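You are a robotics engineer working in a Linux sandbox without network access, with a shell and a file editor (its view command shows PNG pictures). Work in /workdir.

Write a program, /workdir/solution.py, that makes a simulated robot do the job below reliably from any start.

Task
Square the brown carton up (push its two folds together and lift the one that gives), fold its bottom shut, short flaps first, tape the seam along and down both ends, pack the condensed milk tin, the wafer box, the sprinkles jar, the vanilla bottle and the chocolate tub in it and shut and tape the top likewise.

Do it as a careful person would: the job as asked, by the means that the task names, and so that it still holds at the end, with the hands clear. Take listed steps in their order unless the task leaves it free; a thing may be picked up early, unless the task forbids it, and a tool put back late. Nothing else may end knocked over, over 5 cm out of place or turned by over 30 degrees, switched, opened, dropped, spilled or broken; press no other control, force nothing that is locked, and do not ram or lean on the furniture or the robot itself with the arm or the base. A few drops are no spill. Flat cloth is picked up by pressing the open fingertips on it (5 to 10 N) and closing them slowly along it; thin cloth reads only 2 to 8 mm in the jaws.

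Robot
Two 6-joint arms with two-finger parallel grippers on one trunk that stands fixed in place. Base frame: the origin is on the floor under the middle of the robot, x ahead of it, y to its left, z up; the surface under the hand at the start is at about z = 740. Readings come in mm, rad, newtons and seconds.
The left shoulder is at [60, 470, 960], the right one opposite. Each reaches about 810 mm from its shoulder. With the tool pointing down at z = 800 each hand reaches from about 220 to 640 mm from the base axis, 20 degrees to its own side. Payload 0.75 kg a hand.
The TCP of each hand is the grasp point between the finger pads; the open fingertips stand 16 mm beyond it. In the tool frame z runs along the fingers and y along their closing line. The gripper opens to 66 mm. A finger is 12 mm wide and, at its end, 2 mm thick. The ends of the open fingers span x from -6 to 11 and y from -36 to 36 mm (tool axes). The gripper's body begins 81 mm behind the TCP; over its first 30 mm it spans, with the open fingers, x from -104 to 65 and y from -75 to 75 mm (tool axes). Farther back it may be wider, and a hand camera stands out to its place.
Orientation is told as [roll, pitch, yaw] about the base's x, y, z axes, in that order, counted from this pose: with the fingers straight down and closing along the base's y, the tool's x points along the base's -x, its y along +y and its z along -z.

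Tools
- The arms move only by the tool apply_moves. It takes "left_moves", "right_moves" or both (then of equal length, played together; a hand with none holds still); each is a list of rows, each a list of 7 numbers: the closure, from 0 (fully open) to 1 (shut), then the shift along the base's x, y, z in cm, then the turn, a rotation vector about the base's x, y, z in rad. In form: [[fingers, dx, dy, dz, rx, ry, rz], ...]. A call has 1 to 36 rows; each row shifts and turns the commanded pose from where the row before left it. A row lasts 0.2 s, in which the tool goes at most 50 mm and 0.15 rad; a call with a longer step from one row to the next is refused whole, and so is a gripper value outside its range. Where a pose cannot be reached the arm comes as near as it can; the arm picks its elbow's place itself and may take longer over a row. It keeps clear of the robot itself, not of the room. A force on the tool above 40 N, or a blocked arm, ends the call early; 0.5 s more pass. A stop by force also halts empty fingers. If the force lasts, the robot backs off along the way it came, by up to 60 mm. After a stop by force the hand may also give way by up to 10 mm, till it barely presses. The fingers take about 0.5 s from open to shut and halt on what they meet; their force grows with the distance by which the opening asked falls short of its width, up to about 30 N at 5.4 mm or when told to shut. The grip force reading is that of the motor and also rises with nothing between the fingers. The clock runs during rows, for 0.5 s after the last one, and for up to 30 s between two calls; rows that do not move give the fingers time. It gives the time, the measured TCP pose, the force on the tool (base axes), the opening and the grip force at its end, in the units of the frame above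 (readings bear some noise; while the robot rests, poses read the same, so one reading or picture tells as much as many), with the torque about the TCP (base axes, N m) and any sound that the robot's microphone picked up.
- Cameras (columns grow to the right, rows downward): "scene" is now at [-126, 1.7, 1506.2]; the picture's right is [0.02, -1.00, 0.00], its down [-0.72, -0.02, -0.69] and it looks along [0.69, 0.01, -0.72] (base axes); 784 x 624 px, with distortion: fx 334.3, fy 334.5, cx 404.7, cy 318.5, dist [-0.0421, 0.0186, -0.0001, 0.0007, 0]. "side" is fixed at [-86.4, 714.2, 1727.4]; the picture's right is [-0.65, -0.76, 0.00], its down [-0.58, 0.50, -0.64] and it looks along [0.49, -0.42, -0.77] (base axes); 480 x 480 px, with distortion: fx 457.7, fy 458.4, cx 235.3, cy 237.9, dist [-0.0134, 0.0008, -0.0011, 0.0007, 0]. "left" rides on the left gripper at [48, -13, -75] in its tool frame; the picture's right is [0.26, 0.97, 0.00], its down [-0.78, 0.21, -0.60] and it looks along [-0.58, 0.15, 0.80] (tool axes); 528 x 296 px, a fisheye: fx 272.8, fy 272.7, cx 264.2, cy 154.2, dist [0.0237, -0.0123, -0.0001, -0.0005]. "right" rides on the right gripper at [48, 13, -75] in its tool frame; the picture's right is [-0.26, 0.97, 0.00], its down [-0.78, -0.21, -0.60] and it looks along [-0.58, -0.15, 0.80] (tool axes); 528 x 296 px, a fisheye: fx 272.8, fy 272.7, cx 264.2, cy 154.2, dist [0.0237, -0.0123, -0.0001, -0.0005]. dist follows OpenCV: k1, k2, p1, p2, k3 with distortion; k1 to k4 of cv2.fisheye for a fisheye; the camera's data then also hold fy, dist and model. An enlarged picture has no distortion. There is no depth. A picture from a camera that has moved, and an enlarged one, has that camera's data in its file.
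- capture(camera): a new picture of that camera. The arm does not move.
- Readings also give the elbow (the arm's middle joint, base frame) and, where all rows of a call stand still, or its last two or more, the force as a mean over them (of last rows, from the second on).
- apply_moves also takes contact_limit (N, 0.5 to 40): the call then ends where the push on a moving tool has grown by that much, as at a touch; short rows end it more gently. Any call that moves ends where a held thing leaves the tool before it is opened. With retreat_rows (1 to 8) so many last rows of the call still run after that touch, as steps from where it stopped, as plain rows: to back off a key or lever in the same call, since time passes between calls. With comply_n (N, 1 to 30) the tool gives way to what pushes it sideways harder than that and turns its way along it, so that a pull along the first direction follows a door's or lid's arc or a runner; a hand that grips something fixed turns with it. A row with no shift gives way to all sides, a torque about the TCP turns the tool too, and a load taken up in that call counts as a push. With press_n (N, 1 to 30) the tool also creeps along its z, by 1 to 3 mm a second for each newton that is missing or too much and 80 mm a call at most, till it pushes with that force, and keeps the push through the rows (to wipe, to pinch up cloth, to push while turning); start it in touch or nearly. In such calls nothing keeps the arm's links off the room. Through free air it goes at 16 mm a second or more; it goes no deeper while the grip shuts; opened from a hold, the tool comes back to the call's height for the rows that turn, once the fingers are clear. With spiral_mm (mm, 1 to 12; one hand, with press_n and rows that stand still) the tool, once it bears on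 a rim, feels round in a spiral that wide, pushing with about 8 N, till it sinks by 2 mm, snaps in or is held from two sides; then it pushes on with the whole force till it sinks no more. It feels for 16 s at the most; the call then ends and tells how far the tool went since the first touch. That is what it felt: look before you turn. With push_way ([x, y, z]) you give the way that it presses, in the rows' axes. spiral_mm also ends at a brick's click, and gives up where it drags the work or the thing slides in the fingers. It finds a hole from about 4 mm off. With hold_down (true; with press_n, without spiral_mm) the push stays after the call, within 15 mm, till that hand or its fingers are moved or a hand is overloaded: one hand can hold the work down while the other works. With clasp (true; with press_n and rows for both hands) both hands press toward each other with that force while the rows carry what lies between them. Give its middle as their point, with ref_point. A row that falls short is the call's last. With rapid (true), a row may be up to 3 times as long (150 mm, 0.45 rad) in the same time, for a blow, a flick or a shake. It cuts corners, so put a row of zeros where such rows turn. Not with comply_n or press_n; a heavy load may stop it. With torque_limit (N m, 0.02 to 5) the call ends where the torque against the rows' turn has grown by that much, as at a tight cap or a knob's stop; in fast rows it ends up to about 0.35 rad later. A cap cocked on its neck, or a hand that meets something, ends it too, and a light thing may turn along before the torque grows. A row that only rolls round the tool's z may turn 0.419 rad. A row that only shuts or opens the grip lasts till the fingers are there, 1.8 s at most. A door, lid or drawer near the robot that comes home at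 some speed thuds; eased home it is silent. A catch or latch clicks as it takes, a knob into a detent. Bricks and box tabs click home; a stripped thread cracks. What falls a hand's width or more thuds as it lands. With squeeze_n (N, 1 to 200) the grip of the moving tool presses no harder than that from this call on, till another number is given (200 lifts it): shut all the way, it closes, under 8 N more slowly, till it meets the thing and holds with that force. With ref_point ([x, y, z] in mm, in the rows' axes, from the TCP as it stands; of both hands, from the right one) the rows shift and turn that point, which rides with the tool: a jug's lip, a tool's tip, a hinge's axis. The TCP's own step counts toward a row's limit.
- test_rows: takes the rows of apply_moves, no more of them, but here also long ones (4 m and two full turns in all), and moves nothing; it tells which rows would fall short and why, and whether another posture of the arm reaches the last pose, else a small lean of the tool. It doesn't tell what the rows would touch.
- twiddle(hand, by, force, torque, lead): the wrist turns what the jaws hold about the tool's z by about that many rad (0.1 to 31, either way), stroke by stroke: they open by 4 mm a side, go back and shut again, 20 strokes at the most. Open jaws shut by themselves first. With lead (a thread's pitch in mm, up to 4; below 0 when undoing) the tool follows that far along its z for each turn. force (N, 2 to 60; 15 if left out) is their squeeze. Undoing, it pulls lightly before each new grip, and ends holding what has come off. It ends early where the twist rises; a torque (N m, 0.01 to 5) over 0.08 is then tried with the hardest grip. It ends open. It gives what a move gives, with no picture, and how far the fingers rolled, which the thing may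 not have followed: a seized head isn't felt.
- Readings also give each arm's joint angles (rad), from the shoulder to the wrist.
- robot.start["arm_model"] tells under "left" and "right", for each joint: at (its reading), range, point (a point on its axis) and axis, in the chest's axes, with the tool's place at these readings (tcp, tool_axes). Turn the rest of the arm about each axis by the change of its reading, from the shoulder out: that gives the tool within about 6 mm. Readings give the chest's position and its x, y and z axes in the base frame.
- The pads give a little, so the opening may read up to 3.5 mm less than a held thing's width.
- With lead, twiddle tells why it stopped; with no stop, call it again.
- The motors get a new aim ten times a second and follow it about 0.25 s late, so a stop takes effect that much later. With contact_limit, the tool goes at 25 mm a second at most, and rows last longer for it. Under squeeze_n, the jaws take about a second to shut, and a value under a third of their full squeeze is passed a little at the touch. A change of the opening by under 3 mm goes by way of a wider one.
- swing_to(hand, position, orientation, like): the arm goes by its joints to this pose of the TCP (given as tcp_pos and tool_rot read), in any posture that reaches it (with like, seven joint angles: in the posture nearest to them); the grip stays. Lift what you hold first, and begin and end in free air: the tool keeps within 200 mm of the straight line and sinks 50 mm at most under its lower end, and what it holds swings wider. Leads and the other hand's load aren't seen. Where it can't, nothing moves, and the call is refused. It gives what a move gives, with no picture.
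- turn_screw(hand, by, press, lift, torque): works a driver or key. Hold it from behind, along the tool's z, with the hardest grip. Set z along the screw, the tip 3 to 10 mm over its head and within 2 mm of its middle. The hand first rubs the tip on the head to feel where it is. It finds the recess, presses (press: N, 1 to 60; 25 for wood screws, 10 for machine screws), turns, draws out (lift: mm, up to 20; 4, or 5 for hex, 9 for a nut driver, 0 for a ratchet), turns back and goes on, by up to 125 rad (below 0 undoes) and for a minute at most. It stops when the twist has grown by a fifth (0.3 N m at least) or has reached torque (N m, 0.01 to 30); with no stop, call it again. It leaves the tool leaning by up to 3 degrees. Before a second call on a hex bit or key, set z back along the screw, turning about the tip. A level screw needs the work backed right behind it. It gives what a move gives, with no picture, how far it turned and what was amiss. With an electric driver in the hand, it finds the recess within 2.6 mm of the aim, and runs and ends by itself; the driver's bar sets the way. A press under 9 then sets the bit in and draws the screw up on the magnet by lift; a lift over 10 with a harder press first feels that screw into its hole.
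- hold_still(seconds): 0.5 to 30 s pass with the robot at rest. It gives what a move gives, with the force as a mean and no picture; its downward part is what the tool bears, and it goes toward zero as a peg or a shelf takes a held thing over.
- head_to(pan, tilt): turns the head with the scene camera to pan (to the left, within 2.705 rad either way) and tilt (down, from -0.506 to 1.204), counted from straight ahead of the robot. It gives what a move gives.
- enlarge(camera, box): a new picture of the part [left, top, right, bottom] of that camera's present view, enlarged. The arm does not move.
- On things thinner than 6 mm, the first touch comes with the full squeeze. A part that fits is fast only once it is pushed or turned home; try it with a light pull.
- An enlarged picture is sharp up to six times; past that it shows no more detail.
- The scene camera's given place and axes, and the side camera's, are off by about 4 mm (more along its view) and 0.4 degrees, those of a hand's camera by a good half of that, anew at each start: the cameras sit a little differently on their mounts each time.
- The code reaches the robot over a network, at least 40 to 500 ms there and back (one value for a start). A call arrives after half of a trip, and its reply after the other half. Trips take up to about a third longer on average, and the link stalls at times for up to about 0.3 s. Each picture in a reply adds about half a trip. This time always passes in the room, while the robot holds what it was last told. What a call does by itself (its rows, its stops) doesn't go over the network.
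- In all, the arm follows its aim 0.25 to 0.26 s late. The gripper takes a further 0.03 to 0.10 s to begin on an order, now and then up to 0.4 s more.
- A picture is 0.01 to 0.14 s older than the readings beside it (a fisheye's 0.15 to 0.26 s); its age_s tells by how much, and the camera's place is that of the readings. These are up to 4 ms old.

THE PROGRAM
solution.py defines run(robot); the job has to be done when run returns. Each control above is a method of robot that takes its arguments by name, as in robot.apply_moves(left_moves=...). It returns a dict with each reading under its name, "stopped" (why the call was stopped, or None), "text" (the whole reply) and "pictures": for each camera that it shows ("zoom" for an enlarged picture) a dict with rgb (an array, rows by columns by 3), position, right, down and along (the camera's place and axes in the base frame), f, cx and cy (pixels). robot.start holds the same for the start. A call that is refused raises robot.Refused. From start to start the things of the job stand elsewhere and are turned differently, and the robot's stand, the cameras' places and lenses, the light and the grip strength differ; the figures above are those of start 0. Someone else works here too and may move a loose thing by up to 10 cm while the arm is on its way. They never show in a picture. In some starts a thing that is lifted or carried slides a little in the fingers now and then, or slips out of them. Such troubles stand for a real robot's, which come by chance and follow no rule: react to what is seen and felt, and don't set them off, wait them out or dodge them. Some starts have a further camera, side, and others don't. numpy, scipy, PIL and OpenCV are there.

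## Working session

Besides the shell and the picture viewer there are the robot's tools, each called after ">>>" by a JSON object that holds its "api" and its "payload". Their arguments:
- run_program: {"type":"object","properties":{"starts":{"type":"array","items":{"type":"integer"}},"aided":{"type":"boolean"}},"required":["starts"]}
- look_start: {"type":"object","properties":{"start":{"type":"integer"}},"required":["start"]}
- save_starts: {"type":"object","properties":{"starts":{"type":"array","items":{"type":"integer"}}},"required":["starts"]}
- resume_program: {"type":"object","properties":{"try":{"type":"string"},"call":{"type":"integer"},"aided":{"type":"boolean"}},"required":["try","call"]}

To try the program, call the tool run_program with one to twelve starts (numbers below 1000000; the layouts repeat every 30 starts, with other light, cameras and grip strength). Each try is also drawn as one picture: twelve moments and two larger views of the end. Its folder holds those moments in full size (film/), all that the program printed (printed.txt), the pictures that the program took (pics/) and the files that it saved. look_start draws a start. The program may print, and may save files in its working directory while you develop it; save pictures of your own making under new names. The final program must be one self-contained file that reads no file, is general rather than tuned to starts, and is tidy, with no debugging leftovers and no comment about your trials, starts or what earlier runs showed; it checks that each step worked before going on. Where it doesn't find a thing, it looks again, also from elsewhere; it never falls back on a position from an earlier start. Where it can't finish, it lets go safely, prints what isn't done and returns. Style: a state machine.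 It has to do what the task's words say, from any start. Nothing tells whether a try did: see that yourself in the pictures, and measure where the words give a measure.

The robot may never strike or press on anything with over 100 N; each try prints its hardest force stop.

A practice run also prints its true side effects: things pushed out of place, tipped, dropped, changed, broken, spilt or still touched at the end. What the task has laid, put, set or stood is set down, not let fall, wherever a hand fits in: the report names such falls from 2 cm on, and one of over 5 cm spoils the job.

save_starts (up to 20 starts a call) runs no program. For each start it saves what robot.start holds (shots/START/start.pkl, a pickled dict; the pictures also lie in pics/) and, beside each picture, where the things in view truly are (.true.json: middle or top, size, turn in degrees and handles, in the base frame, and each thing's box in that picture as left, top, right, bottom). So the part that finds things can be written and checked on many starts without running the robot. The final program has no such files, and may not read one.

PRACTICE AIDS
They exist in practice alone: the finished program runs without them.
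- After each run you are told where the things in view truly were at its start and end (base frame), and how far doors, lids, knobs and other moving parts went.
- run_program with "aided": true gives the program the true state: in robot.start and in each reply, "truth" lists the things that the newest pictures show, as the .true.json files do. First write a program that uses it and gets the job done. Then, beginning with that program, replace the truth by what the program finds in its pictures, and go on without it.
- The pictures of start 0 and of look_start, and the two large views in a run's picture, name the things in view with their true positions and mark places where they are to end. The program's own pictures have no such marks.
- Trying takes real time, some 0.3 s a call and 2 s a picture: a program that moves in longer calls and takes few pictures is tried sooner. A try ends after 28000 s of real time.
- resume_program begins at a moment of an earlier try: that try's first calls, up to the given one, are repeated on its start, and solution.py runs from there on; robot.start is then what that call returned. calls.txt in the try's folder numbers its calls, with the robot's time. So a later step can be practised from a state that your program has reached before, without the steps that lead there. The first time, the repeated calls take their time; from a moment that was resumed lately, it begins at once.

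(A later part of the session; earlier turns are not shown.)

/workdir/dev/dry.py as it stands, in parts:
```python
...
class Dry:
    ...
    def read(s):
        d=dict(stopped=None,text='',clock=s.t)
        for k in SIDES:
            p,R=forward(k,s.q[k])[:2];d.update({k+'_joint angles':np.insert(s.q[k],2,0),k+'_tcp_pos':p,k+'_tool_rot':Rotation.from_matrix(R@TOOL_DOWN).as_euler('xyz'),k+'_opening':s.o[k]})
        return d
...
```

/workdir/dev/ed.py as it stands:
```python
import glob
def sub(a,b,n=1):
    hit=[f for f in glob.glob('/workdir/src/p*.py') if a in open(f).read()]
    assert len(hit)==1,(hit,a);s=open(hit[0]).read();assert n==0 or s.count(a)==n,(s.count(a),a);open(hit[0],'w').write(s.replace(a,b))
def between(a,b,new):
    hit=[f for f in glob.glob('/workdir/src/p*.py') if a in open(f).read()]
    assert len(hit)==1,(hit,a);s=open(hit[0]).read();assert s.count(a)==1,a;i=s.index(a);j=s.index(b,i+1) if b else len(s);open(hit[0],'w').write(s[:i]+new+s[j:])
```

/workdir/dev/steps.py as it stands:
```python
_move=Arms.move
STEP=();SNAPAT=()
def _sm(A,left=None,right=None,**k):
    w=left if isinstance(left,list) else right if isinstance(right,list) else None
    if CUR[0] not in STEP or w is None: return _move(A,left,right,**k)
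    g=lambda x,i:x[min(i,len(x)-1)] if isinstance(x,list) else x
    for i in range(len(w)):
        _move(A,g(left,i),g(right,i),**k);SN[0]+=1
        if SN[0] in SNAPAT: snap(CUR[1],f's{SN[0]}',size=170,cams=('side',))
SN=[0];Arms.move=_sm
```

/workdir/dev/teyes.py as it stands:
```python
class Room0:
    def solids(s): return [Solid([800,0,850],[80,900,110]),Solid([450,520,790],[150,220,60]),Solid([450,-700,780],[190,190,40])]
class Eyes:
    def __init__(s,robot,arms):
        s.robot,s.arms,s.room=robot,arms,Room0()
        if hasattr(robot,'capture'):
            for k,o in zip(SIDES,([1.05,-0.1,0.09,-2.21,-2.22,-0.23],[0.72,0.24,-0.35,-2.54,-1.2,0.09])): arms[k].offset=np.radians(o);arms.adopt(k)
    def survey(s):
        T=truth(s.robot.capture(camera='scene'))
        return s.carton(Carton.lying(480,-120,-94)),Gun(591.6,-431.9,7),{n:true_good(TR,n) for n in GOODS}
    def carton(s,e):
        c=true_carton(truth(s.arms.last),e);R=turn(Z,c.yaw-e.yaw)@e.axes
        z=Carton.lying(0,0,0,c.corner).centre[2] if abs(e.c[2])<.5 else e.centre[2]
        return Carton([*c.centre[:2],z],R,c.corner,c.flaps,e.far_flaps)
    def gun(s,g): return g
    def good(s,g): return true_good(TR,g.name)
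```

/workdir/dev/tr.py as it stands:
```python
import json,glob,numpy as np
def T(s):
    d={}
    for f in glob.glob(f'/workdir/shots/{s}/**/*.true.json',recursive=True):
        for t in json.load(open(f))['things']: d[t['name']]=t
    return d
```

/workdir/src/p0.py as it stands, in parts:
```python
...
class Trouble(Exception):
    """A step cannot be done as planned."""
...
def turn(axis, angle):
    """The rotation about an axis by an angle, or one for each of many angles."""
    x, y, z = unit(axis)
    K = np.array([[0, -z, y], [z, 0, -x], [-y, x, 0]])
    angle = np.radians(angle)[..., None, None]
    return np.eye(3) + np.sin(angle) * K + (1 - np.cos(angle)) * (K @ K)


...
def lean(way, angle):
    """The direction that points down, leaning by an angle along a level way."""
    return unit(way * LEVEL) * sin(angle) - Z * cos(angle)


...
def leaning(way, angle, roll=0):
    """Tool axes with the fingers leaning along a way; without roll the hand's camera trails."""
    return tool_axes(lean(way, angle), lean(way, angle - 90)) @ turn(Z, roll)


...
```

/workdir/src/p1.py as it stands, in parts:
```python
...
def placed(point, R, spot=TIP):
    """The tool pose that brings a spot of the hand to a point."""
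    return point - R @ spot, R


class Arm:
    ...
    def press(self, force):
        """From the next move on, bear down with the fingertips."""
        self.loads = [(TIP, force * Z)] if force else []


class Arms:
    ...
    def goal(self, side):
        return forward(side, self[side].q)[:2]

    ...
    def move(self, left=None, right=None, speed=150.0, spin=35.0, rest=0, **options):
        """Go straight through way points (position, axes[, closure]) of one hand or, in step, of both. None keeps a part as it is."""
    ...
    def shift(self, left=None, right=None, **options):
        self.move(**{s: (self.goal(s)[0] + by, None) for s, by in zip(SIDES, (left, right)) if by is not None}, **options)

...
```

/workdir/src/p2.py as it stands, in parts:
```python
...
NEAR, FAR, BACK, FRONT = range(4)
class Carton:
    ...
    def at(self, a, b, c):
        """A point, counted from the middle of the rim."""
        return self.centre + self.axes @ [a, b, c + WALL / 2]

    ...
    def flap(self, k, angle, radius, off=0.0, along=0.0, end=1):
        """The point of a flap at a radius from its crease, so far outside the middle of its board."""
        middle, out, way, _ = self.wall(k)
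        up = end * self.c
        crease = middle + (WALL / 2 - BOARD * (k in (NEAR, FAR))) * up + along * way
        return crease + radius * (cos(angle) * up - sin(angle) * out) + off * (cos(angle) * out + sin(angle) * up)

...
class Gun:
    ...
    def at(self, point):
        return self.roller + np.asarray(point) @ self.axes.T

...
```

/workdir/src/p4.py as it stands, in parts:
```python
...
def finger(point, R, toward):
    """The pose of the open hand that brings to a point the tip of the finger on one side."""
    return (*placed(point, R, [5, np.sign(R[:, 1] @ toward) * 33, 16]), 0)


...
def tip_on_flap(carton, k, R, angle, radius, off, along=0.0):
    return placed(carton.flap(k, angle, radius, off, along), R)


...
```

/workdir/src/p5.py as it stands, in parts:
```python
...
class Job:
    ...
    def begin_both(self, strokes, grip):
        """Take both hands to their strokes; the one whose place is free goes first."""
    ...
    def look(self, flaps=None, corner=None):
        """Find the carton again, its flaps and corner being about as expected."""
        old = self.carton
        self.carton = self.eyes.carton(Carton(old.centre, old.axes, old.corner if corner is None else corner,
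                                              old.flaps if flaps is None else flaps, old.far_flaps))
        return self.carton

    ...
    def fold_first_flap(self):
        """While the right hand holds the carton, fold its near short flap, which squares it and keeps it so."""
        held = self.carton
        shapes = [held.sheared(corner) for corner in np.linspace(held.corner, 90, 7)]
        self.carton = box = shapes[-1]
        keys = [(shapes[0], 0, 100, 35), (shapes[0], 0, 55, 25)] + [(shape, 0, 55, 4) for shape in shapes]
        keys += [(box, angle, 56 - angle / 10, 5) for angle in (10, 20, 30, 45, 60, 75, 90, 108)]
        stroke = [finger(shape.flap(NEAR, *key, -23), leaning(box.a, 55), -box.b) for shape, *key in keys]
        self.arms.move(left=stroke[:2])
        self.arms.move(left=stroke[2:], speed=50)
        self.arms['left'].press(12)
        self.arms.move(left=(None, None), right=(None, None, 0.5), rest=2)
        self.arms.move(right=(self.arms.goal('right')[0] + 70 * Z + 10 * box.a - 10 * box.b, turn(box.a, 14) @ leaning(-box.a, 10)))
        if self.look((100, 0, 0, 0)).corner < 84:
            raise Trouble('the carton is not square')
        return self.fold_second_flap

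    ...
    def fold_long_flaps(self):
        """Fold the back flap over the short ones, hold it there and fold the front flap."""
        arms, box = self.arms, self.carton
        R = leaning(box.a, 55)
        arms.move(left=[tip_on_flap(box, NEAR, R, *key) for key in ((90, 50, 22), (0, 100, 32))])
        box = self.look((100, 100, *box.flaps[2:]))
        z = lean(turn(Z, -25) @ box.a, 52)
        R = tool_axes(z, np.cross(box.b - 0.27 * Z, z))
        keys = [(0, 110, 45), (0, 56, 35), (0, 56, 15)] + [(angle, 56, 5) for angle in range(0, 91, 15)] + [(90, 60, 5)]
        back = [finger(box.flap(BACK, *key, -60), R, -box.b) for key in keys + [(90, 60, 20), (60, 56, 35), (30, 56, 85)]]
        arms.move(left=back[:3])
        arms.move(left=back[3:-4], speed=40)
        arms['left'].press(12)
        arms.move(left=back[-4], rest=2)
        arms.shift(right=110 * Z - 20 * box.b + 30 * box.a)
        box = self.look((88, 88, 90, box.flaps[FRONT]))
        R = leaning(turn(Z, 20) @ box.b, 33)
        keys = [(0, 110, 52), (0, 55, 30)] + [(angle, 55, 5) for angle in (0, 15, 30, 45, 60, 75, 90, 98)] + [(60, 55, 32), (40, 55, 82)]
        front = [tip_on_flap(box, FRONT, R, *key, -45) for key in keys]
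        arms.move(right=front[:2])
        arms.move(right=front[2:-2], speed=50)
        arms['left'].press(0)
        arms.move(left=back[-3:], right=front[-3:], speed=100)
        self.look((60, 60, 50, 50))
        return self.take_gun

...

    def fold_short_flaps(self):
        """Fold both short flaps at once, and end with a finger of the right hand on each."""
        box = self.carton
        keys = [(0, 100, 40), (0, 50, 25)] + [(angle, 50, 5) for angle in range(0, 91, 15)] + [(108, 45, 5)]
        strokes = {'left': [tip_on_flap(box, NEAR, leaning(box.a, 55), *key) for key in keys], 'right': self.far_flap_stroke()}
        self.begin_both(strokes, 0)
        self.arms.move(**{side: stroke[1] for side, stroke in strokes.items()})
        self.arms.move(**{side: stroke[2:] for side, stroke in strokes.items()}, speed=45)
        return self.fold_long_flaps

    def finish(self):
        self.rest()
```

>>> {"api": "resume_program", "payload": {"try": "055_start0", "call": 30, "aided": true}}

```text
start 0: the program ran to its end; ended at 101 s after 15 calls; force stops 1, the hardest at 42 N; side effects: kit box front bottom is still touched; kit box back bottom is still touched; picture: runs/056_start0/film.png
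truly, at the start (base frame, mm): brown carton middle [493.0, -44.0, 742.0], turned -94.0 degrees; condensed milk tin middle [359.0, 205.0, 773.0], turned -3.0 degrees; brown carton inside top [444.0, -40.0, 818.0], turned -94.0 degrees; wafer box middle [442.0, 154.0, 780.0], turned 74.0 degrees; sprinkles jar middle [618.0, 144.0, 777.0], turned -4.0 degrees; vanilla bottle middle [548.0, 143.0, 781.0], turned 172.0 degrees; chocolate tub middle [643.0, 233.0, 767.0], turned 63.0 degrees; brown carton left bottom flap middle [405.0, -12.0, 748.0], turned to 0.0 degrees (shut 90.0, open 0.0); brown carton front bottom flap middle [399.0, -37.0, 742.0], turned to 0.0 degrees (shut 90.0, open 0.0); brown carton back bottom flap middle [388.0, -186.0, 751.0], turned to 0.0 degrees (shut 90.0, open 0.0); brown carton left wall middle [495.0, -19.0, 748.0], turned to 2.0 degrees (shut 90.0, open 0.0); brown carton back wall middle [481.0, -193.0, 751.0], turned to 178.0 degrees (shut 90.0, open 0.0); brown carton left top flap middle [585.0, -26.0, 748.0], turned to 0.0 degrees (shut 90.0, open 0.0); brown carton front top flap middle [587.0, -51.0, 742.0], turned to 0.0 degrees (shut 90.0, open 0.0); brown carton back top flap middle [575.0, -201.0, 751.0], turned to 0.0 degrees (shut 90.0, open 0.0); yellow pudding basin middle [465.0, 510.0, 776.0], turned -90.0 degrees
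truly, at the end (base frame, mm): brown carton middle [347.0, -215.0, 891.0], turned -29.0 degrees; condensed milk tin middle [359.0, 205.0, 773.0], turned -3.0 degrees; brown carton inside top [387.0, -141.0, 928.0], turned -29.0 degrees; wafer box middle [442.0, 154.0, 780.0], turned 74.0 degrees; sprinkles jar middle [618.0, 144.0, 777.0], turned -4.0 degrees; vanilla bottle middle [548.0, 143.0, 781.0], turned 172.0 degrees; chocolate tub middle [643.0, 233.0, 767.0], turned 63.0 degrees; brown carton back bottom flap middle [427.0, -71.0, 959.0], turned to 3.9 degrees (shut 90.0, open 0.0); brown carton front bottom flap middle [356.0, -198.0, 983.0], turned to 5.4 degrees (shut 90.0, open 0.0); brown carton back wall middle [421.0, -82.0, 866.0], turned to 90.5 degrees (shut 90.0, open 0.0); brown carton left bottom flap middle [330.0, -107.0, 945.0], turned to 65.8 degrees (shut 90.0, open 0.0); brown carton left wall middle [295.0, -99.0, 879.0], turned to 89.5 degrees (shut 90.0, open 0.0); brown carton right bottom flap middle [450.0, -171.0, 948.0], turned to 59.9 degrees (shut 90.0, open 0.0); brown carton back top flap middle [410.0, -103.0, 776.0], turned to 12.3 degrees (shut 90.0, open 0.0); brown carton right wall middle [473.0, -197.0, 879.0], turned to 89.5 degrees (shut 90.0, open 0.0); brown carton front top flap middle [340.0, -227.0, 799.0], turned to 1.3 degrees (shut 90.0, open 0.0)
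truly, parts that move: brown carton left bottom flap turns from 90 (shut) to 0 (open) degrees: 0 at the start, 0 to 110.8 on the way, 65.8 at the end; brown carton front bottom flap turns from 90 (shut) to 0 (open) degrees: 0 at the start, -1.1 to 5.7 on the way, 5.4 at the end; brown carton back bottom flap turns from 90 (shut) to 0 (open) degrees: 0 at the start, -11.5 to 13.6 on the way, 3.9 at the end; brown carton left wall turns from 90 (shut) to 0 (open) degrees: 2 at the start, 2 to 89.6 on the way, 89.5 at the end; brown carton back wall turns from 90 (shut) to 0 (open) degrees: 178 at the start, 90.4 to 178 on the way, 90.5 at the end; brown carton left top flap turns from 90 (shut) to 0 (open) degrees: 0 at the start, -1.4 to 0 on the way, -1.3 at the end; brown carton front top flap turns from 90 (shut) to 0 (open) degrees: 0 at the start, 0 to 3.7 on the way, 1.3 at the end; brown carton back top flap turns from 90 (shut) to 0 (open) degrees: 0 at the start, -1.2 to 13.9 on the way, 12.3 at the end
```

```bash
cd /workdir && dev/last 4 390
```

```text
/workdir/runs/056_start0
0 fold_first_flap t76 cpu0 C[401 -157 871] y-46.7 th87 f[108 -1 1 -1]
 r:e[-1 -3 0] o66 C[398 -154 874] y-46.7 th87 f[111 -1 1 -1]
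 r:e[9 -3 13] o66 C[386 -137 871] y-47.5 th87 f[110 86 -2 -1]
1 fold_second_flap t84 cpu0 C[386 -137 871] y-47.5 th87 f[110 86 -2 -1]
fold_long_flaps ", line 1202, in _lp
 try: _play(A,frames,*a,**k)
 ~~~~~^^^^^^^^^^^^^^^^^
 File "solution.py", line 339, in play
 raise Trouble(why)
<run_path>.Trouble: stopped in row 13 (right hand): the force on the tool passed its limit at 42 N (the readings are from after the stop); the commanded pose is now the measured one
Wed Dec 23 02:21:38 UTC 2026
```

View /workdir/v/a.jpg

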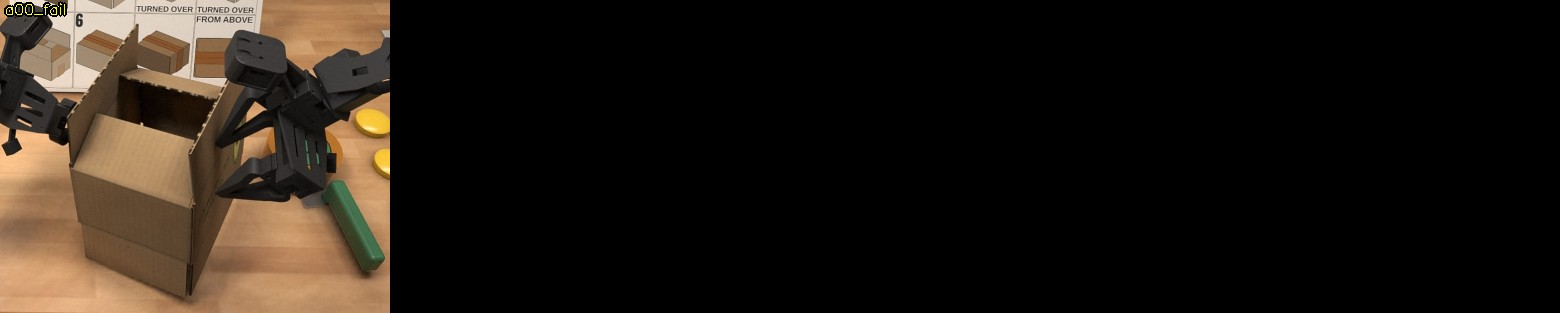

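```bash
cd /workdir && cat > /tmp/e.py <<'E'
exec(open('/workdir/dev/ed.py').read())
between("        self.arms['left'].press(12)\n        self.arms.move(left=(None, None), right","        z = lean(turn(Z, -25) @ box.a, 52)",'''        self.arms.move(left=[finger(box.flap(NEAR, *key, -33), leaning(box.a, 55), -box.b) for key in ((80, 48, 15), (30, 55, 35), (0, -14, 20), (0, -14, 3))])
        if self.look((75, 0, 0, 0)).corner < 82:
            raise Trouble('the carton is not square')
        self.arms.move(right=(None, None, 0.5), rest=2)
        self.arms.move(right=(self.arms.goal('right')[0] + 70 * Z + 10 * box.a - 10 * box.b, turn(box.a, 14) @ leaning(-box.a, 10)))
        return self.fold_second_flap

    def far_flap_stroke(self):
        box = self.carton
        keys = [(0, 110, 27), (0, 56, 17)] + [(angle, 56 - angle / 12, 2) for angle in range(0, 106, 15)] + [(112, 48, 2)]
        return [finger(box.flap(FAR, *key, -10), leaning(box.b, 8), box.a) for key in keys]

    def fold_second_flap(self):
        """Fold the far short flap while the left hand backs the carton."""
        stroke = self.far_flap_stroke()
        self.arms.move(right=stroke[:2])
        self.arms.move(right=stroke[2:], speed=45)
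        self.arms.shift(left=-40 * self.carton.a)
        self.arms.shift(left=110 * Z, right=75 * Z)
        return self.fold_long_flaps

    def fold_long_flaps(self):
        """Hold both short flaps down, fold the back flap over them, hold it there and fold the front flap."""
        arms, box = self.arms, self.look((65, 65, *self.carton.flaps[2:]))
        arms.move(right=[placed(box.at(0, -20, height), leaning(box.b, 8)) for height in (52, -18)], speed=60)
        box = self.look((95, 95, *box.flaps[2:]))
''')
sub("""        self.arms.move(**{side: stroke[2:] for side, stroke in strokes.items()}, speed=45)
""","""        self.arms.move(**{side: stroke[2:] for side, stroke in strokes.items()}, speed=45)
        self.arms.shift(left=50 * Z - 20 * box.a, right=75 * Z)
        self.arms.move(left=strokes['left'][0])
""")
sub("for angle in range(0, 91, 15)] + [(108, 45, 5)]","for angle in range(0, 106, 15)] + [(112, 45, 5)]")
E
python3 /tmp/e.py; python3 dev/dry.py 2>&1 | sed -n 7,40p|cut -c1-90; dev/mk "teyes.py@steps.py@SNAP=('tape','flip','spread','pack')@STOP=('raise_flaps',)@VERB=('fold_second_flap','fold_long_flaps','tape','flip')" 55 1
```

```text
square t38 cpu0.1 goods-1@107:8/10
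stand t54 cpu0.1 jump-23@None trunk7@138:4/9
fold_first_flap t68 cpu0.0
fold_second_flap t79 cpu0.0
fold_long_flaps t100 cpu0.0
take_gun t112 cpu0.0 lim7@224:7/8
tape t172 cpu0.2 jump-22@None hands-0@237:7/8
put_gun_back t184 cpu0.1 lim7@276:0/1
flip t216 cpu0.1 trunk2@291:0/4
spread t234 cpu0.1
spread t249 cpu0.1
spread t249 cpu0.0
pack t267 cpu1.5
pack t290 cpu0.4 lim9@388:0/1
pack t304 cpu0.3 lim10@39:0/11
pack t328 cpu0.1 lim10@39:0/11
pack t345 cpu1.2 lim11@375:0/1
pack t366 cpu0.3
pack t386 cpu1.2 lim9@374:4/5
pack t408 cpu0.3 lim11@39:4/19
pack t426 cpu2.3 lim4@374:4/5
pack t451 cpu0.5
pack t451 cpu0.0
raise_flaps t464 cpu0.1
raise_flaps t480 cpu0.1 lim11@426:25/26
raise_flaps t480 cpu0.0
fold_short_flaps t495 cpu0.1 lim11@56:0/4
fold_long_flaps t516 cpu0.0 jump-32@None sing11@185:2/10
take_gun t527 cpu0.0 lim7@224:7/8
tape t586 cpu0.1 jump-35@None hands-0@237:7/8
put_gun_back t598 cpu0.0 lim7@276:0/1
finish t607 cpu0.0
055_start0 m01_fold_first_flap_65.8.pkl ['30', '65.8', 's']
```

>>> {"api": "resume_program", "payload": {"try": "055_start0", "call": 30, "aided": true}}

```text
start 0: the program ran to its end; ended at 109 s after 18 calls; force stops 1, the hardest at 40 N; side effects: kit box front bottom is still touched; kit box back bottom is still touched; picture: runs/057_start0/film.png
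truly, at the start (base frame, mm): brown carton middle [493.0, -44.0, 742.0], turned -94.0 degrees; condensed milk tin middle [359.0, 205.0, 773.0], turned -3.0 degrees; brown carton inside top [444.0, -40.0, 818.0], turned -94.0 degrees; wafer box middle [442.0, 154.0, 780.0], turned 74.0 degrees; sprinkles jar middle [618.0, 144.0, 777.0], turned -4.0 degrees; vanilla bottle middle [548.0, 143.0, 781.0], turned 172.0 degrees; chocolate tub middle [643.0, 233.0, 767.0], turned 63.0 degrees; brown carton left bottom flap middle [405.0, -12.0, 748.0], turned to 0.0 degrees (shut 90.0, open 0.0); brown carton front bottom flap middle [399.0, -37.0, 742.0], turned to 0.0 degrees (shut 90.0, open 0.0); brown carton back bottom flap middle [388.0, -186.0, 751.0], turned to 0.0 degrees (shut 90.0, open 0.0); brown carton left wall middle [495.0, -19.0, 748.0], turned to 2.0 degrees (shut 90.0, open 0.0); brown carton back wall middle [481.0, -193.0, 751.0], turned to 178.0 degrees (shut 90.0, open 0.0); brown carton left top flap middle [585.0, -26.0, 748.0], turned to 0.0 degrees (shut 90.0, open 0.0); brown carton front top flap middle [587.0, -51.0, 742.0], turned to 0.0 degrees (shut 90.0, open 0.0); brown carton back top flap middle [575.0, -201.0, 751.0], turned to 0.0 degrees (shut 90.0, open 0.0); yellow pudding basin middle [465.0, 510.0, 776.0], turned -90.0 degrees
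truly, at the end (base frame, mm): brown carton middle [351.0, -220.0, 897.0], turned -31.0 degrees; condensed milk tin middle [359.0, 205.0, 773.0], turned -3.0 degrees; brown carton inside top [395.0, -147.0, 929.0], turned -31.0 degrees; wafer box middle [442.0, 154.0, 780.0], turned 74.0 degrees; sprinkles jar middle [618.0, 144.0, 777.0], turned -4.0 degrees; vanilla bottle middle [548.0, 143.0, 781.0], turned 172.0 degrees; chocolate tub middle [643.0, 233.0, 767.0], turned 63.0 degrees; brown carton front bottom flap middle [363.0, -201.0, 988.0], turned to 4.8 degrees (shut 90.0, open 0.0); brown carton back bottom flap middle [437.0, -79.0, 957.0], turned to 7.0 degrees (shut 90.0, open 0.0); brown carton back wall middle [430.0, -92.0, 864.0], turned to 90.6 degrees (shut 90.0, open 0.0); brown carton left bottom flap middle [340.0, -109.0, 948.0], turned to 63.8 degrees (shut 90.0, open 0.0); brown carton left wall middle [303.0, -104.0, 880.0], turned to 89.4 degrees (shut 90.0, open 0.0); brown carton right bottom flap middle [454.0, -178.0, 942.0], turned to 72.3 degrees (shut 90.0, open 0.0); brown carton back top flap middle [416.0, -115.0, 775.0], turned to 11.7 degrees (shut 90.0, open 0.0); brown carton right wall middle [478.0, -209.0, 881.0], turned to 89.4 degrees (shut 90.0, open 0.0); brown carton front top flap middle [342.0, -236.0, 805.0], turned to 1.1 degrees (shut 90.0, open 0.0)
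truly, parts that move: brown carton left bottom flap turns from 90 (shut) to 0 (open) degrees: 0 at the start, 0 to 95.4 on the way, 63.8 at the end; brown carton front bottom flap turns from 90 (shut) to 0 (open) degrees: 0 at the start, -3.8 to 4.8 on the way, 4.8 at the end; brown carton back bottom flap turns from 90 (shut) to 0 (open) degrees: 0 at the start, -1.5 to 33.2 on the way, 7 at the end; brown carton left wall turns from 90 (shut) to 0 (open) degrees: 2 at the start, 2 to 89.6 on the way, 89.4 at the end; brown carton back wall turns from 90 (shut) to 0 (open) degrees: 178 at the start, 90.4 to 178 on the way, 90.6 at the end; brown carton left top flap turns from 90 (shut) to 0 (open) degrees: 0 at the start, -1.5 to 0 on the way, -1.3 at the end; brown carton front top flap turns from 90 (shut) to 0 (open) degrees: 0 at the start, -1.6 to 1.4 on the way, 1.1 at the end; brown carton back top flap turns from 90 (shut) to 0 (open) degrees: 0 at the start, -1.5 to 12.6 on the way, 11.7 at the end
```

```bash
cd /workdir && dev/last 4 390
```

```text
/workdir/runs/057_start0
0 fold_first_flap t80 cpu0 C[411 -161 871] y-44.9 th83 f[48 -1 1 -4]
 r:e[-1 -2 2] o66 C[411 -161 871] y-44.9 th83 f[48 -1 1 -4]
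 r:e[3 3 13] o66 C[416 -157 871] y-47.2 th87 f[47 94 -2 -2]
 l:e[1 0 -1] o66 C[416 -157 871] y-47.2 th87 f[47 95 -2 -2]
 l:e[-1 -1 0] o66 r:e[1 0 2] o66 C[414 -159 871] y-47.1 th87 f[47 74 -1 -1]
1 fold_second_flap t90 cpu0 C[414 -159 871] y-47.1 th87 f[47 74 -1 -1]
 r:e[4 1 7] o64 C[406 -143 871] y-48.2 th87 f[78 99 -1 -1]
 l:e[3 -1 2] o66 C[406 -143 871] y-48.2 th87 f[80 102 -1 0]
 l:e[31 16 39] o65 C[403 -145 871] y-48.2 th87 f[80 103 31 1]
 l:e[32 18 37] o66 C[403 -146 871] y-48.1 th87 f[81 103 33 1]
 r:e[1 0 -1] o66 C[360 -182 871] y-25.5 th87 f[64 89 11 0]
 r:e[0 0 -1] o66 C[360 -182 871] y-25.5 th87 f[64 89 11 0]
 r:e[0 0 0] o66 C[391 -156 880] y-30.9 th89 f[64 72 7 5] t12
fold_long_flaps ", line 1204, in _lp
 try: _play(A,frames,*a,**k)
 ~~~~~^^^^^^^^^^^^^^^^^
 File "solution.py", line 339, in play
 raise Trouble(why)
<run_path>.Trouble: stopped in row 14 (right hand): the force on the tool passed its limit at 40 N (the readings are from after the stop); the commanded pose is now the measured one
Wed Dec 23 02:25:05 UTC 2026
```

View /workdir/v/a.jpg

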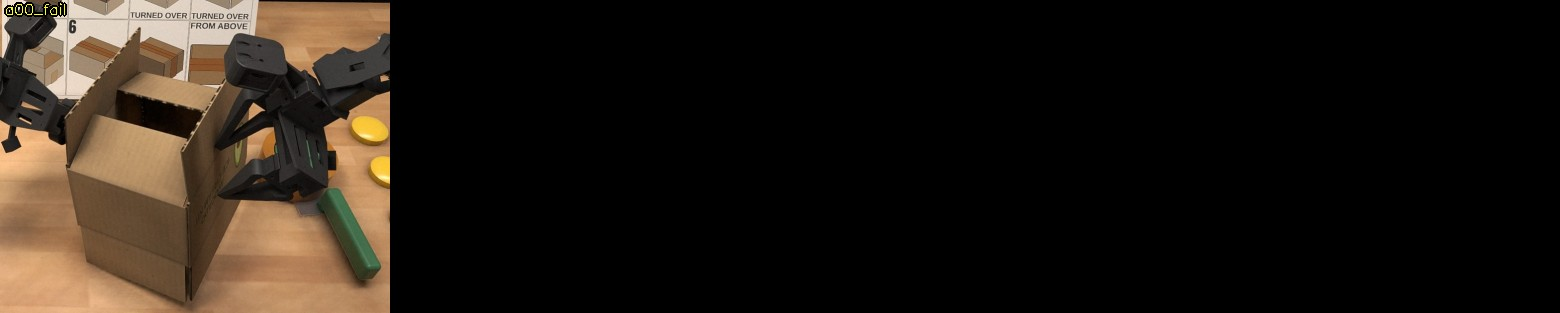

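```bash
cd /workdir
cat > /tmp/e.py <<'E'
exec(open('/workdir/dev/ed.py').read())
between("    def fold_short_flaps(self):","    def finish(self):","")
between("    def far_flap_stroke(self):","        z = lean(turn(Z, -25) @ box.a, 52)",'''    def fold_second_flap(self):
        """Fold the far short flap while the left hand backs the carton."""
        box = self.carton
        keys = [(0, 110, 27), (0, 56, 17)] + [(angle, 56 - angle / 12, 2) for angle in range(0, 106, 15)] + [(50, 56, 20)]
        stroke = [finger(box.flap(FAR, *key, -10), leaning(box.b, 8), box.a) for key in keys]
        self.arms.move(right=stroke[:2])
        self.arms.move(right=stroke[2:], speed=60)
        self.arms.move(left=[placed(box.at(-150, 0, height), leaning(box.a, 55)) for height in (0, 100)])
        self.look((50, 65, 0, 0))
        return self.fold_short_flaps

    def fold_short_flaps(self):
        """Push both short flaps down at once, and end with a finger of the right hand on each."""
        arms, box = self.arms, self.carton
        near, far = np.linspace(box.flaps[:2] - 5, 88, 7).T
        left = [(near[0], 100, 40), (near[0], 50, 25)] + [(angle, 55 - angle / 6, 5) for angle in near]
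        left = [tip_on_flap(box, NEAR, leaning(box.a, 60), *key) for key in left]
        R = leaning(box.b, 8)
        right = [(far[0], 100, 32), (far[0], 58, 17)] + [(angle, np.interp(angle, [60, 88], [58, 67]), 2) for angle in far]
        right = [finger(box.flap(FAR, *key, -20), R, box.a) for key in right]
        self.begin_both({'left': left, 'right': right}, 0)
        arms.move(left=left[1], right=right[1])
        arms.move(left=left[2:], right=right[2:-1], speed=45)
        box = self.look((85, 80, *box.flaps[2:]))
        arms.move(right=[placed(box.at(0, -20, height), R) for height in (7, -18)], speed=45)
        arms.move(left=[placed(box.at(-70, 0, 25), left[0][1]), placed(box.at(-135, 0, 100), left[0][1])])
        self.look((95, 95, *box.flaps[2:]))
        return self.fold_long_flaps

    def fold_long_flaps(self):
        """Fold the back flap over the short ones, hold it there and fold the front flap."""
        arms, box = self.arms, self.carton
''')
sub("near, far = np.linspace(box.flaps[:2] - 5, 88, 7).T","near, far = np.linspace(np.minimum(box.flaps[:2], 65) - 5, [92, 76], 7).T")
sub("np.interp(angle, [60, 88], [58, 67])","np.interp(angle, [50, 76], [56, 63])")
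sub("right=right[2:-1], speed=45","right=right[2:], speed=45")
sub("if self.look((75, 0, 0, 0)).corner < 82:","if self.look((55, 0, 0, 0)).corner < 78:")
E
python3 /tmp/e.py; python3 dev/dry.py 2>&1 | grep fold_|cut -c1-90; dev/mk "teyes.py@steps.py@SNAP=('tape','flip','spread','pack')@STOP=('raise_flaps',)@VERB=('fold_short_flaps','fold_long_flaps','tape','flip')" 55 1
```

```text
fold_first_flap t68 cpu0.0
fold_second_flap t79 cpu0.0
fold_short_flaps t89 cpu0.0 hands10@56:2/3
fold_long_flaps t107 cpu0.0 jump-25@None
fold_short_flaps t503 cpu0.1 lim11@56:0/6
fold_long_flaps t521 cpu0.0 jump-61@None sing8@198:2/9
055_start0 m01_fold_first_flap_65.8.pkl ['30', '65.8', 's']
```

>>> {"api": "resume_program", "payload": {"try": "055_start0", "call": 30, "aided": true}}

```text
start 0: the program ran to its end; ended at 205 s after 54 calls; force stops 0; side effects: none; picture: runs/058_start0/film.png
truly, at the start (base frame, mm): brown carton middle [493.0, -44.0, 742.0], turned -94.0 degrees; condensed milk tin middle [359.0, 205.0, 773.0], turned -3.0 degrees; brown carton inside top [444.0, -40.0, 818.0], turned -94.0 degrees; wafer box middle [442.0, 154.0, 780.0], turned 74.0 degrees; sprinkles jar middle [618.0, 144.0, 777.0], turned -4.0 degrees; vanilla bottle middle [548.0, 143.0, 781.0], turned 172.0 degrees; chocolate tub middle [643.0, 233.0, 767.0], turned 63.0 degrees; brown carton left bottom flap middle [405.0, -12.0, 748.0], turned to 0.0 degrees (shut 90.0, open 0.0); brown carton front bottom flap middle [399.0, -37.0, 742.0], turned to 0.0 degrees (shut 90.0, open 0.0); brown carton back bottom flap middle [388.0, -186.0, 751.0], turned to 0.0 degrees (shut 90.0, open 0.0); brown carton left wall middle [495.0, -19.0, 748.0], turned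 to 2.0 degrees (shut 90.0, open 0.0); brown carton back wall middle [481.0, -193.0, 751.0], turned to 178.0 degrees (shut 90.0, open 0.0); brown carton left top flap middle [585.0, -26.0, 748.0], turned to 0.0 degrees (shut 90.0, open 0.0); brown carton front top flap middle [587.0, -51.0, 742.0], turned to 0.0 degrees (shut 90.0, open 0.0); brown carton back top flap middle [575.0, -201.0, 751.0], turned to 0.0 degrees (shut 90.0, open 0.0); yellow pudding basin middle [465.0, 510.0, 776.0], turned -90.0 degrees
truly, at the end (base frame, mm): brown carton middle [358.0, -213.0, 871.0], turned -46.0 degrees; condensed milk tin middle [359.0, 205.0, 773.0], turned -3.0 degrees; brown carton inside top [413.0, -160.0, 921.0], turned -46.0 degrees; wafer box middle [442.0, 154.0, 780.0], turned 74.0 degrees; sprinkles jar middle [618.0, 144.0, 777.0], turned -4.0 degrees; vanilla bottle middle [548.0, 143.0, 781.0], turned 172.0 degrees; chocolate tub middle [643.0, 233.0, 767.0], turned 63.0 degrees; green tape gun middle [453.0, -398.0, 769.0], turned 7.0 degrees; push pop lid middle [398.0, -536.0, 749.0], turned -90.0 degrees; push pop lid middle [485.0, -536.0, 749.0], turned -90.0 degrees; push pop lid middle [311.0, -536.0, 749.0], turned -90.0 degrees; brown carton right wall middle [483.0, -233.0, 871.0], turned to 90.2 degrees (shut 90.0, open 0.0); push pop tube middle [401.0, -622.0, 777.0], turned -90.0 degrees; push pop lid middle [572.0, -536.0, 749.0], turned -90.0 degrees; push pop tube middle [483.0, -622.0, 777.0], turned -90.0 degrees; brown carton right bottom flap middle [457.0, -206.0, 924.0], turned to 89.0 degrees (shut 90.0, open 0.0)
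truly, parts that move: brown carton left bottom flap turns from 90 (shut) to 0 (open) degrees: 0 at the start, 0 to 94.9 on the way, 88.9 at the end; brown carton front bottom flap turns from 90 (shut) to 0 (open) degrees: 0 at the start, -3.7 to 90.3 on the way, 77.7 at the end; brown carton back bottom flap turns from 90 (shut) to 0 (open) degrees: 0 at the start, -1.5 to 90.3 on the way, 77.4 at the end; brown carton left wall turns from 90 (shut) to 0 (open) degrees: 2 at the start, 2 to 90.3 on the way, 90.2 at the end; brown carton back wall turns from 90 (shut) to 0 (open) degrees: 178 at the start, 89.7 to 178 on the way, 89.8 at the end; brown carton left top flap turns from 90 (shut) to 0 (open) degrees: 0 at the start, -1.5 to 0 on the way, -1.3 at the end; brown carton front top flap turns from 90 (shut) to 0 (open) degrees: 0 at the start, 0 to 1.6 on the way, 1.4 at the end; brown carton back top flap turns from 90 (shut) to 0 (open) degrees: 0 at the start, -1.5 to 4 on the way, 0.5 at the end
```

```bash
cd /workdir && dev/last 4 390
```

```text
/workdir/runs/058_start0
0 fold_first_flap t80 cpu0 C[410 -161 871] y-45.0 th84 f[48 -1 1 -4]
1 fold_second_flap t90 cpu0 C[413 -161 871] y-46.6 th87 f[48 76 -1 -1]
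 r:e[0 0 0] o66 C[413 -161 871] y-46.6 th87 f[48 76 -1 -1]
 l:e[0 1 1] o66 C[413 -161 871] y-46.6 th87 f[48 76 -1 -1]
 l:e[1 0 0] o66 r:e[0 2 -2] o66 C[413 -161 871] y-46.6 th87 f[48 76 -1 -1]
 l:e[1 -3 15] o66 r:e[3 -4 0] o65 C[414 -162 871] y-46.3 th87 f[72 75 -1 -1]
 r:e[8 -6 11] o65 C[410 -159 871] y-46.1 th87 f[89 94 -2 -2]
 l:e[0 -1 -1] o66 C[408 -157 871] y-46.0 th87 f[93 99 -2 3]
2 fold_short_flaps t100 cpu0 C[408 -157 871] y-46.0 th87 f[93 99 -2 3]
 l:e[0 -1 2] o66 C[408 -157 871] y-46.0 th87 f[93 100 -2 3]
 l:e[3 0 9] o66 C[407 -157 871] y-46.1 th87 f[94 100 82 4]
 l:e[2 1 1] o66 C[407 -157 871] y-46.1 th87 f[94 100 90 4]
 r:e[0 0 -1] o66 C[405 -159 871] y-46.1 th87 f[90 90 90 1]
 r:e[-1 -1 -1] o66 C[405 -159 871] y-46.1 th87 f[90 90 90 1]
 r:e[0 1 6] o66 C[410 -154 871] y-46.2 th87 f[90 90 90 90]
 l:e[0 -1 1] o66 r:e[1 1 -3] o66 C[409 -156 871] y-46.2 th87 f[89 89 52 46]
3 fold_long_flaps t118 cpu0 C[409 -156 871] y-46.2 th87 f[89 89 52 46]
4 take_gun t130 cpu0 C[409 -156 871] y-46.0 th87 f[89 89 52 46]
 l:e[1 0 0] o66 C[409 -156 872] y-46.4 th87 f[89 89 52 46]
 l:e[-3 -1 2] o65 C[410 -157 871] y-46.0 th87 f[90 90 90 90]
 r:e[1 2 -4] o22 C[409 -157 871] y-46.0 th87 f[90 90 90 90]
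 r:e[1 -2 2] o22 C[409 -157 871] y-46.0 th87 f[90 90 90 90]
 r:e[4 -8 3] o22 C[409 -157 871] y-46.1 th87 f[90 90 90 90]
 r:e[4 -6 5] o22 C[409 -157 871] y-46.0 th87 f[90 90 90 90] rip
 r:e[-1 0 11] o22 C[409 -157 871] y-45.9 th87 f[90 90 90 90]
 r:e[-1 0 10] o22 C[409 -157 871] y-46.0 th87 f[90 90 90 90] snap
 l:e[-2 -4 2] o66 C[409 -157 871] y-46.0 th87 f[90 90 90 90]
 l:e[0 -1 1] o66 C[409 -157 871] y-46.0 th87 f[90 90 90 90]
 l:e[-1 0 -1] o0 C[410 -157 871] y-46.0 th87 f[90 90 90 90]
 l:e[-1 -3 3] o0 C[410 -157 871] y-46.0 th87 f[90 90 90 90]
 l:e[-2 -3 2] o0 C[410 -157 871] y-46.0 th87 f[90 90 90 90]
 r:e[4 1 9] o22 C[410 -157 871] y-46.0 th87 f[90 90 90 90] rip
 r:e[0 1 0] o22 C[410 -157 871] y-46.0 th87 f[90 90 90 78]
 r:e[-5 3 -2] o22 C[410 -157 871] y-46.0 th87 f[90 90 90 78]
 r:e[-9 6 8] o22 C[412 -160 871] y-45.9 th90 f[90 90 90 84]
 r:e[0 -1 3] o22 C[412 -160 871] y-46.2 th90 f[90 90 90 79]
 l:e[-1 0 0] o0 C[412 -160 871] y-45.9 th90 f[89 89 77 78]
5 tape t190 cpu1 C[412 -160 871] y-45.9 th90 f[89 89 77 78]
6 put_gun_back t202 cpu0 C[413 -160 871] y-46.2 th90 f[90 90 90 90]
 r:e[0 0 0] o53 C[413 -160 871] y-46.2 th90 f[90 89 90 90]
flip olution.py", line 1205, in _lp
 try: _play(A,frames,*a,**k)
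 ~~~~~^^^^^^^^^^^^^^^^^
 File "solution.py", line 339, in play
 raise Trouble(why)
<run_path>.Trouble: right hand out of reach, approached as far as the arm can: row 8 (row 8: the arm can't take that pose from this posture; short by 7.0 mm and 0.122 rad)
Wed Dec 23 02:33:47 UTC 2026
```

View /workdir/v/a.jpg

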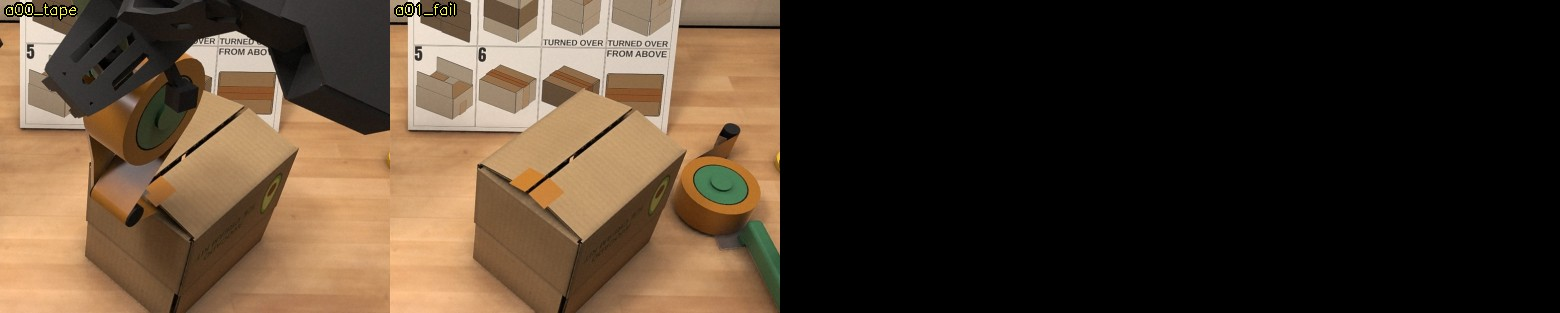

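```bash
cd /workdir && cat dev/e23.py | cut -c1-250; grep -v '^ *$' runs/045*/printed.txt | cut -c1-230 | sed 's/\[ */[/g; s/  */ /g'; ls runs/058*/film runs/045*/
```

```text
GRIP=np.array([-196.5,40,0])
def exp(A):
    A.arm['right'].loads=[(HOLD.T@([-125,45,0]-GRIP),-7*Z)]
    A.move(right=(None,None));B=tbox(A,927);a,b=B.a,B.b
    g=lambda x,z,psi=0:gunpose(B.P(x,-3,z),use(-a,psi))
    A.move(right=[g(140,-62,-30),g(122,-62,-30)],speed=80);ts(A,'near',B)
    A.move(right=g(96,-62,-30),speed=30,rest=1);ts(A,'in',B)
    A.move(right=g(96,-14,-30),speed=30);ts(A,'up',B)
    A.move(right=[g(103,-2,-30),g(108,10,-28),g(105,16,-25),g(96,13,-20),g(85,7,-15)],speed=25);ts(A,'edge',B)
    A.move(right=g(0,7,0),speed=40);ts(A,'mid',B)
    A.arm['left'].loads=[];p=A.goal('left')[0]
    A.move(left=[(p+10*Z,None)],speed=30);ts(A,'L up',B);A.move(left=(p+40*Z-30*a,None));ts(A,'L off',B)
    d=turn(Z,rad(-50))@a;RL=tool_axes(lean(d,55),-d)
    A.move(left=[tip(B.P(-70,80,40),RL,1),tip(B.P(-10,55,30),RL)]);A.move(left=tip(B.P(-10,55,5),RL),speed=30)
    A.arm['left'].loads=[(TIP,24*Z)];A.move(left=(None,None));ts(A,'L on',B);B=tbox(A,927);a,b=B.a,B.b;mark(A,'half')
    A.move(right=[g(-50,7,20),g(-95,7,40)],speed=40);ts(A,'-95',B)
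    A.move(right=[g(-108,10,45),g(-120,8,50),g(-120,-4,58)],speed=30,spin=.3);ts(A,'corner',B)
    A.move(right=g(-103,-6,58),speed=30);ts(A,'in',B)
    for z in(-25,-44,-62):A.move(right=g(-103,z,58),speed=30);ts(A,'down',B)
    for psi in(45,38,32):
        A.move(right=g(-106,-62,psi),spin=.3);ts(A,f'psi{psi}',B)
    A.move(right=[g(-150,-60,32),g(-150,60,20)],speed=80);ts(A,'away',B);gst(A,'')
    A.arm['left'].loads=[];A.move(left=[tip(B.P(-10,55,30),RL),tip(B.P(-120,200,80),RL,0)])
    Rg=turn(Z,rad(7));G=np.array([445,-399,769.])-Rg@[-141.5,50.5,0];p=G+Rg@[-190,34,0]
    R=min((Rg@turn(X,rad(s))@hold(43) for s in(7,-7)),key=lambda R:postures('right',p,R)[1][5])
    q=postures('right',p+70*Z,R)[1];q1=postures('right',p+220*Z,R)[1];q1[3:]=q[3:];q2=q1.copy();q2[5]+=.6
    A.move(right=g(160,60,0));snap(A,'taped',B.P(0,0,-30),150,('scene','side'))
    A.travel(right=[q2,q1,q]);print(deg(A.joints('right')));gst(A,'over')
    A.move(right=(p+6*Z,R),speed=40);A.arm['right'].loads=[];A.move(right=(p,R));gst(A,'set')
    A.move(right=(p,R,.2),rest=2);A.move(right=(p+70*Z,R));gst(A,'free');print(TR['green tape gun'])
    RV=tool_axes(lean(-a,20),a)
    A.travel(right=[q1,q2,posture('right',B.P(200,0,10),RV)],grips={'right':0});Image.fromarray(A.robot.capture(camera='right')['pictures']['right']['rgb']).save('a9.jpg');mark(A,'taped')
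near e [-0.6 -0. 1.7] F [8.4 7.1 -4.7] C [337 -203 871] -45.0 90 90 90 90 90
in e [9.2 -3.4 1.7] F [11.2 4.8 -3.4] C [337 -203 871] -45.0 90 90 90 90 90
up e [8.3 -2.6 2.9] F [5.5 0.7 -8.5] C [337 -203 871] -45.0 90 90 90 90 90 heard: rip
edge e [9.1 -3.9 11.5] F [9.3 6. 4.3] C [337 -203 871] -45.0 90 90 90 90 90 heard: rip
mid e [0.8 -0.9 7.4] F [1.1 5. 3.3] C [337 -203 871] -45.0 90 90 90 90 90 heard: rip, rip, rip
L up e [0.3 -0.9 7.4] F [1.6 4. 2. ] C [337 -203 871] -45.0 90 90 90 90 90
L off e [0.3 -1.2 8.3] F [1.7 4.2 1.3] C [337 -203 871] -45.0 90 90 90 90 90
L on e [-0.4 -1.7 7.2] F [1.6 3. -1.4] C [337 -203 871] -45.0 90 90 90 90 90
-95 e [-0.3 0.6 2.5] F [5.3 -5. -5.7] C [337 -203 871] -45.0 90 90 90 90 90 heard: rip, rip, rip
corner e [-0.4 0. 0.9] F [6.9 -5.7 -5.1] C [337 -203 871] -45.0 90 90 90 90 90
in e [-5.5 -1.6 2.6] F [-10.2 5.7 -4. ] C [337 -203 871] -45.0 90 90 90 90 90 heard: snap, rip
down e [-5.2 -0.6 -1.7] F [-4.5 -0.2 -2.8] C [337 -203 871] -45.0 90 90 90 90 90
down e [-4.2 -1.6 -2. ] F [-4.3 -0.4 -0.8] C [337 -203 871] -45.0 90 90 90 90 90 heard: rip
down e [-4.3 -1.5 -1.4] F [-3.8 0.1 -1.7] C [337 -203 871] -45.0 90 90 90 90 90
psi45 e [-2.6 -1.2 0.1] F [-7.6 5.4 -4.4] C [337 -203 871] -45.0 90 90 90 90 90
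psi38 e [-7.8 -2.6 4.3] F [-11. 6. -1.8] C [337 -203 871] -45.0 90 90 90 90 90
psi32 e [-10.4 -3.7 7.9] F [-12.1 4.9 1.2] C [337 -203 871] -45.0 90 90 90 90 90
away e [-0.4 0.9 2.2] F [-0.7 1. -7.2] C [337 -203 871] -45.0 90 90 90 90 90 heard: snap
 c[-0. 2. 3.5] h[-1.1 6.9 6.4] foot974 M[0.25, 0.03, 0.02] t192 r:e[0.4 0.9 2.2] F[0.2 1.2 -7.2] o22 Bbf=90.3 bw=92.6 fbf=90.2 lbf=90.0 rbf=90.0 C[337, -203, 871] y-45 t90 G[284, -49, 1140] y-37 t93 heard: snap
[3. 4. 151. -25. -19. -155.]
over c[-3.7 7.1 -2.6] h[-3.9 9.8 1.8] foot765 M[-0.17, 0.4, -0.05] t206 r:e[0.7 -2. 0.3] F[1.3 1. -0.7] o22 C[337, -203, 871] y-45 t90 G[447, -398, 831] y7 t13
set c[-5.6 9.2 7.2] h[-4.8 9. -7. ] foot735 M[-0.33, 0.33, -0.01] t210 r:e[3. -0.3 1.4] F[-5.1 0.1 10.5] o22 C[337, -203, 871] y-45 t90 G[449, -396, 773] y7 t6
free c[9.4 -2.2 -60.1] h[9.9 -2.1 -72.8] foot740 M[0.01, -0.12, 0.01] t212 r:e[-1.4 -0.4 -2.1] F[1.2 -0.2 -5.2] o53 C[337, -203, 871] y-45 t90
{'name': 'green tape gun', 'centre': [449.0, -398.0, 769.0], 'size': [307.0, 125.0, 58.0], 'yaw': 6.0, 'tilt': 0, 'foot_top_z': [740.0, 798.0], 'handles': [[358.0, -426.0, 769.0]]}
runs/045_start0/:
a00_taped.jpg
a01_taped.jpg
a9.jpg
calls.txt
film
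film.png
log.pkl
mark_half.json
mark_taped.json
pics
printed.txt
solution.py

runs/058_start0/film:
00_65s.png
01_80s.png
02_88s.png
03_100s.png
04_106s.png
05_124s.png
06_132s.png
07_154s.png
08_163s.png
09_187s.png
10_190s.png
11_205s.png
```

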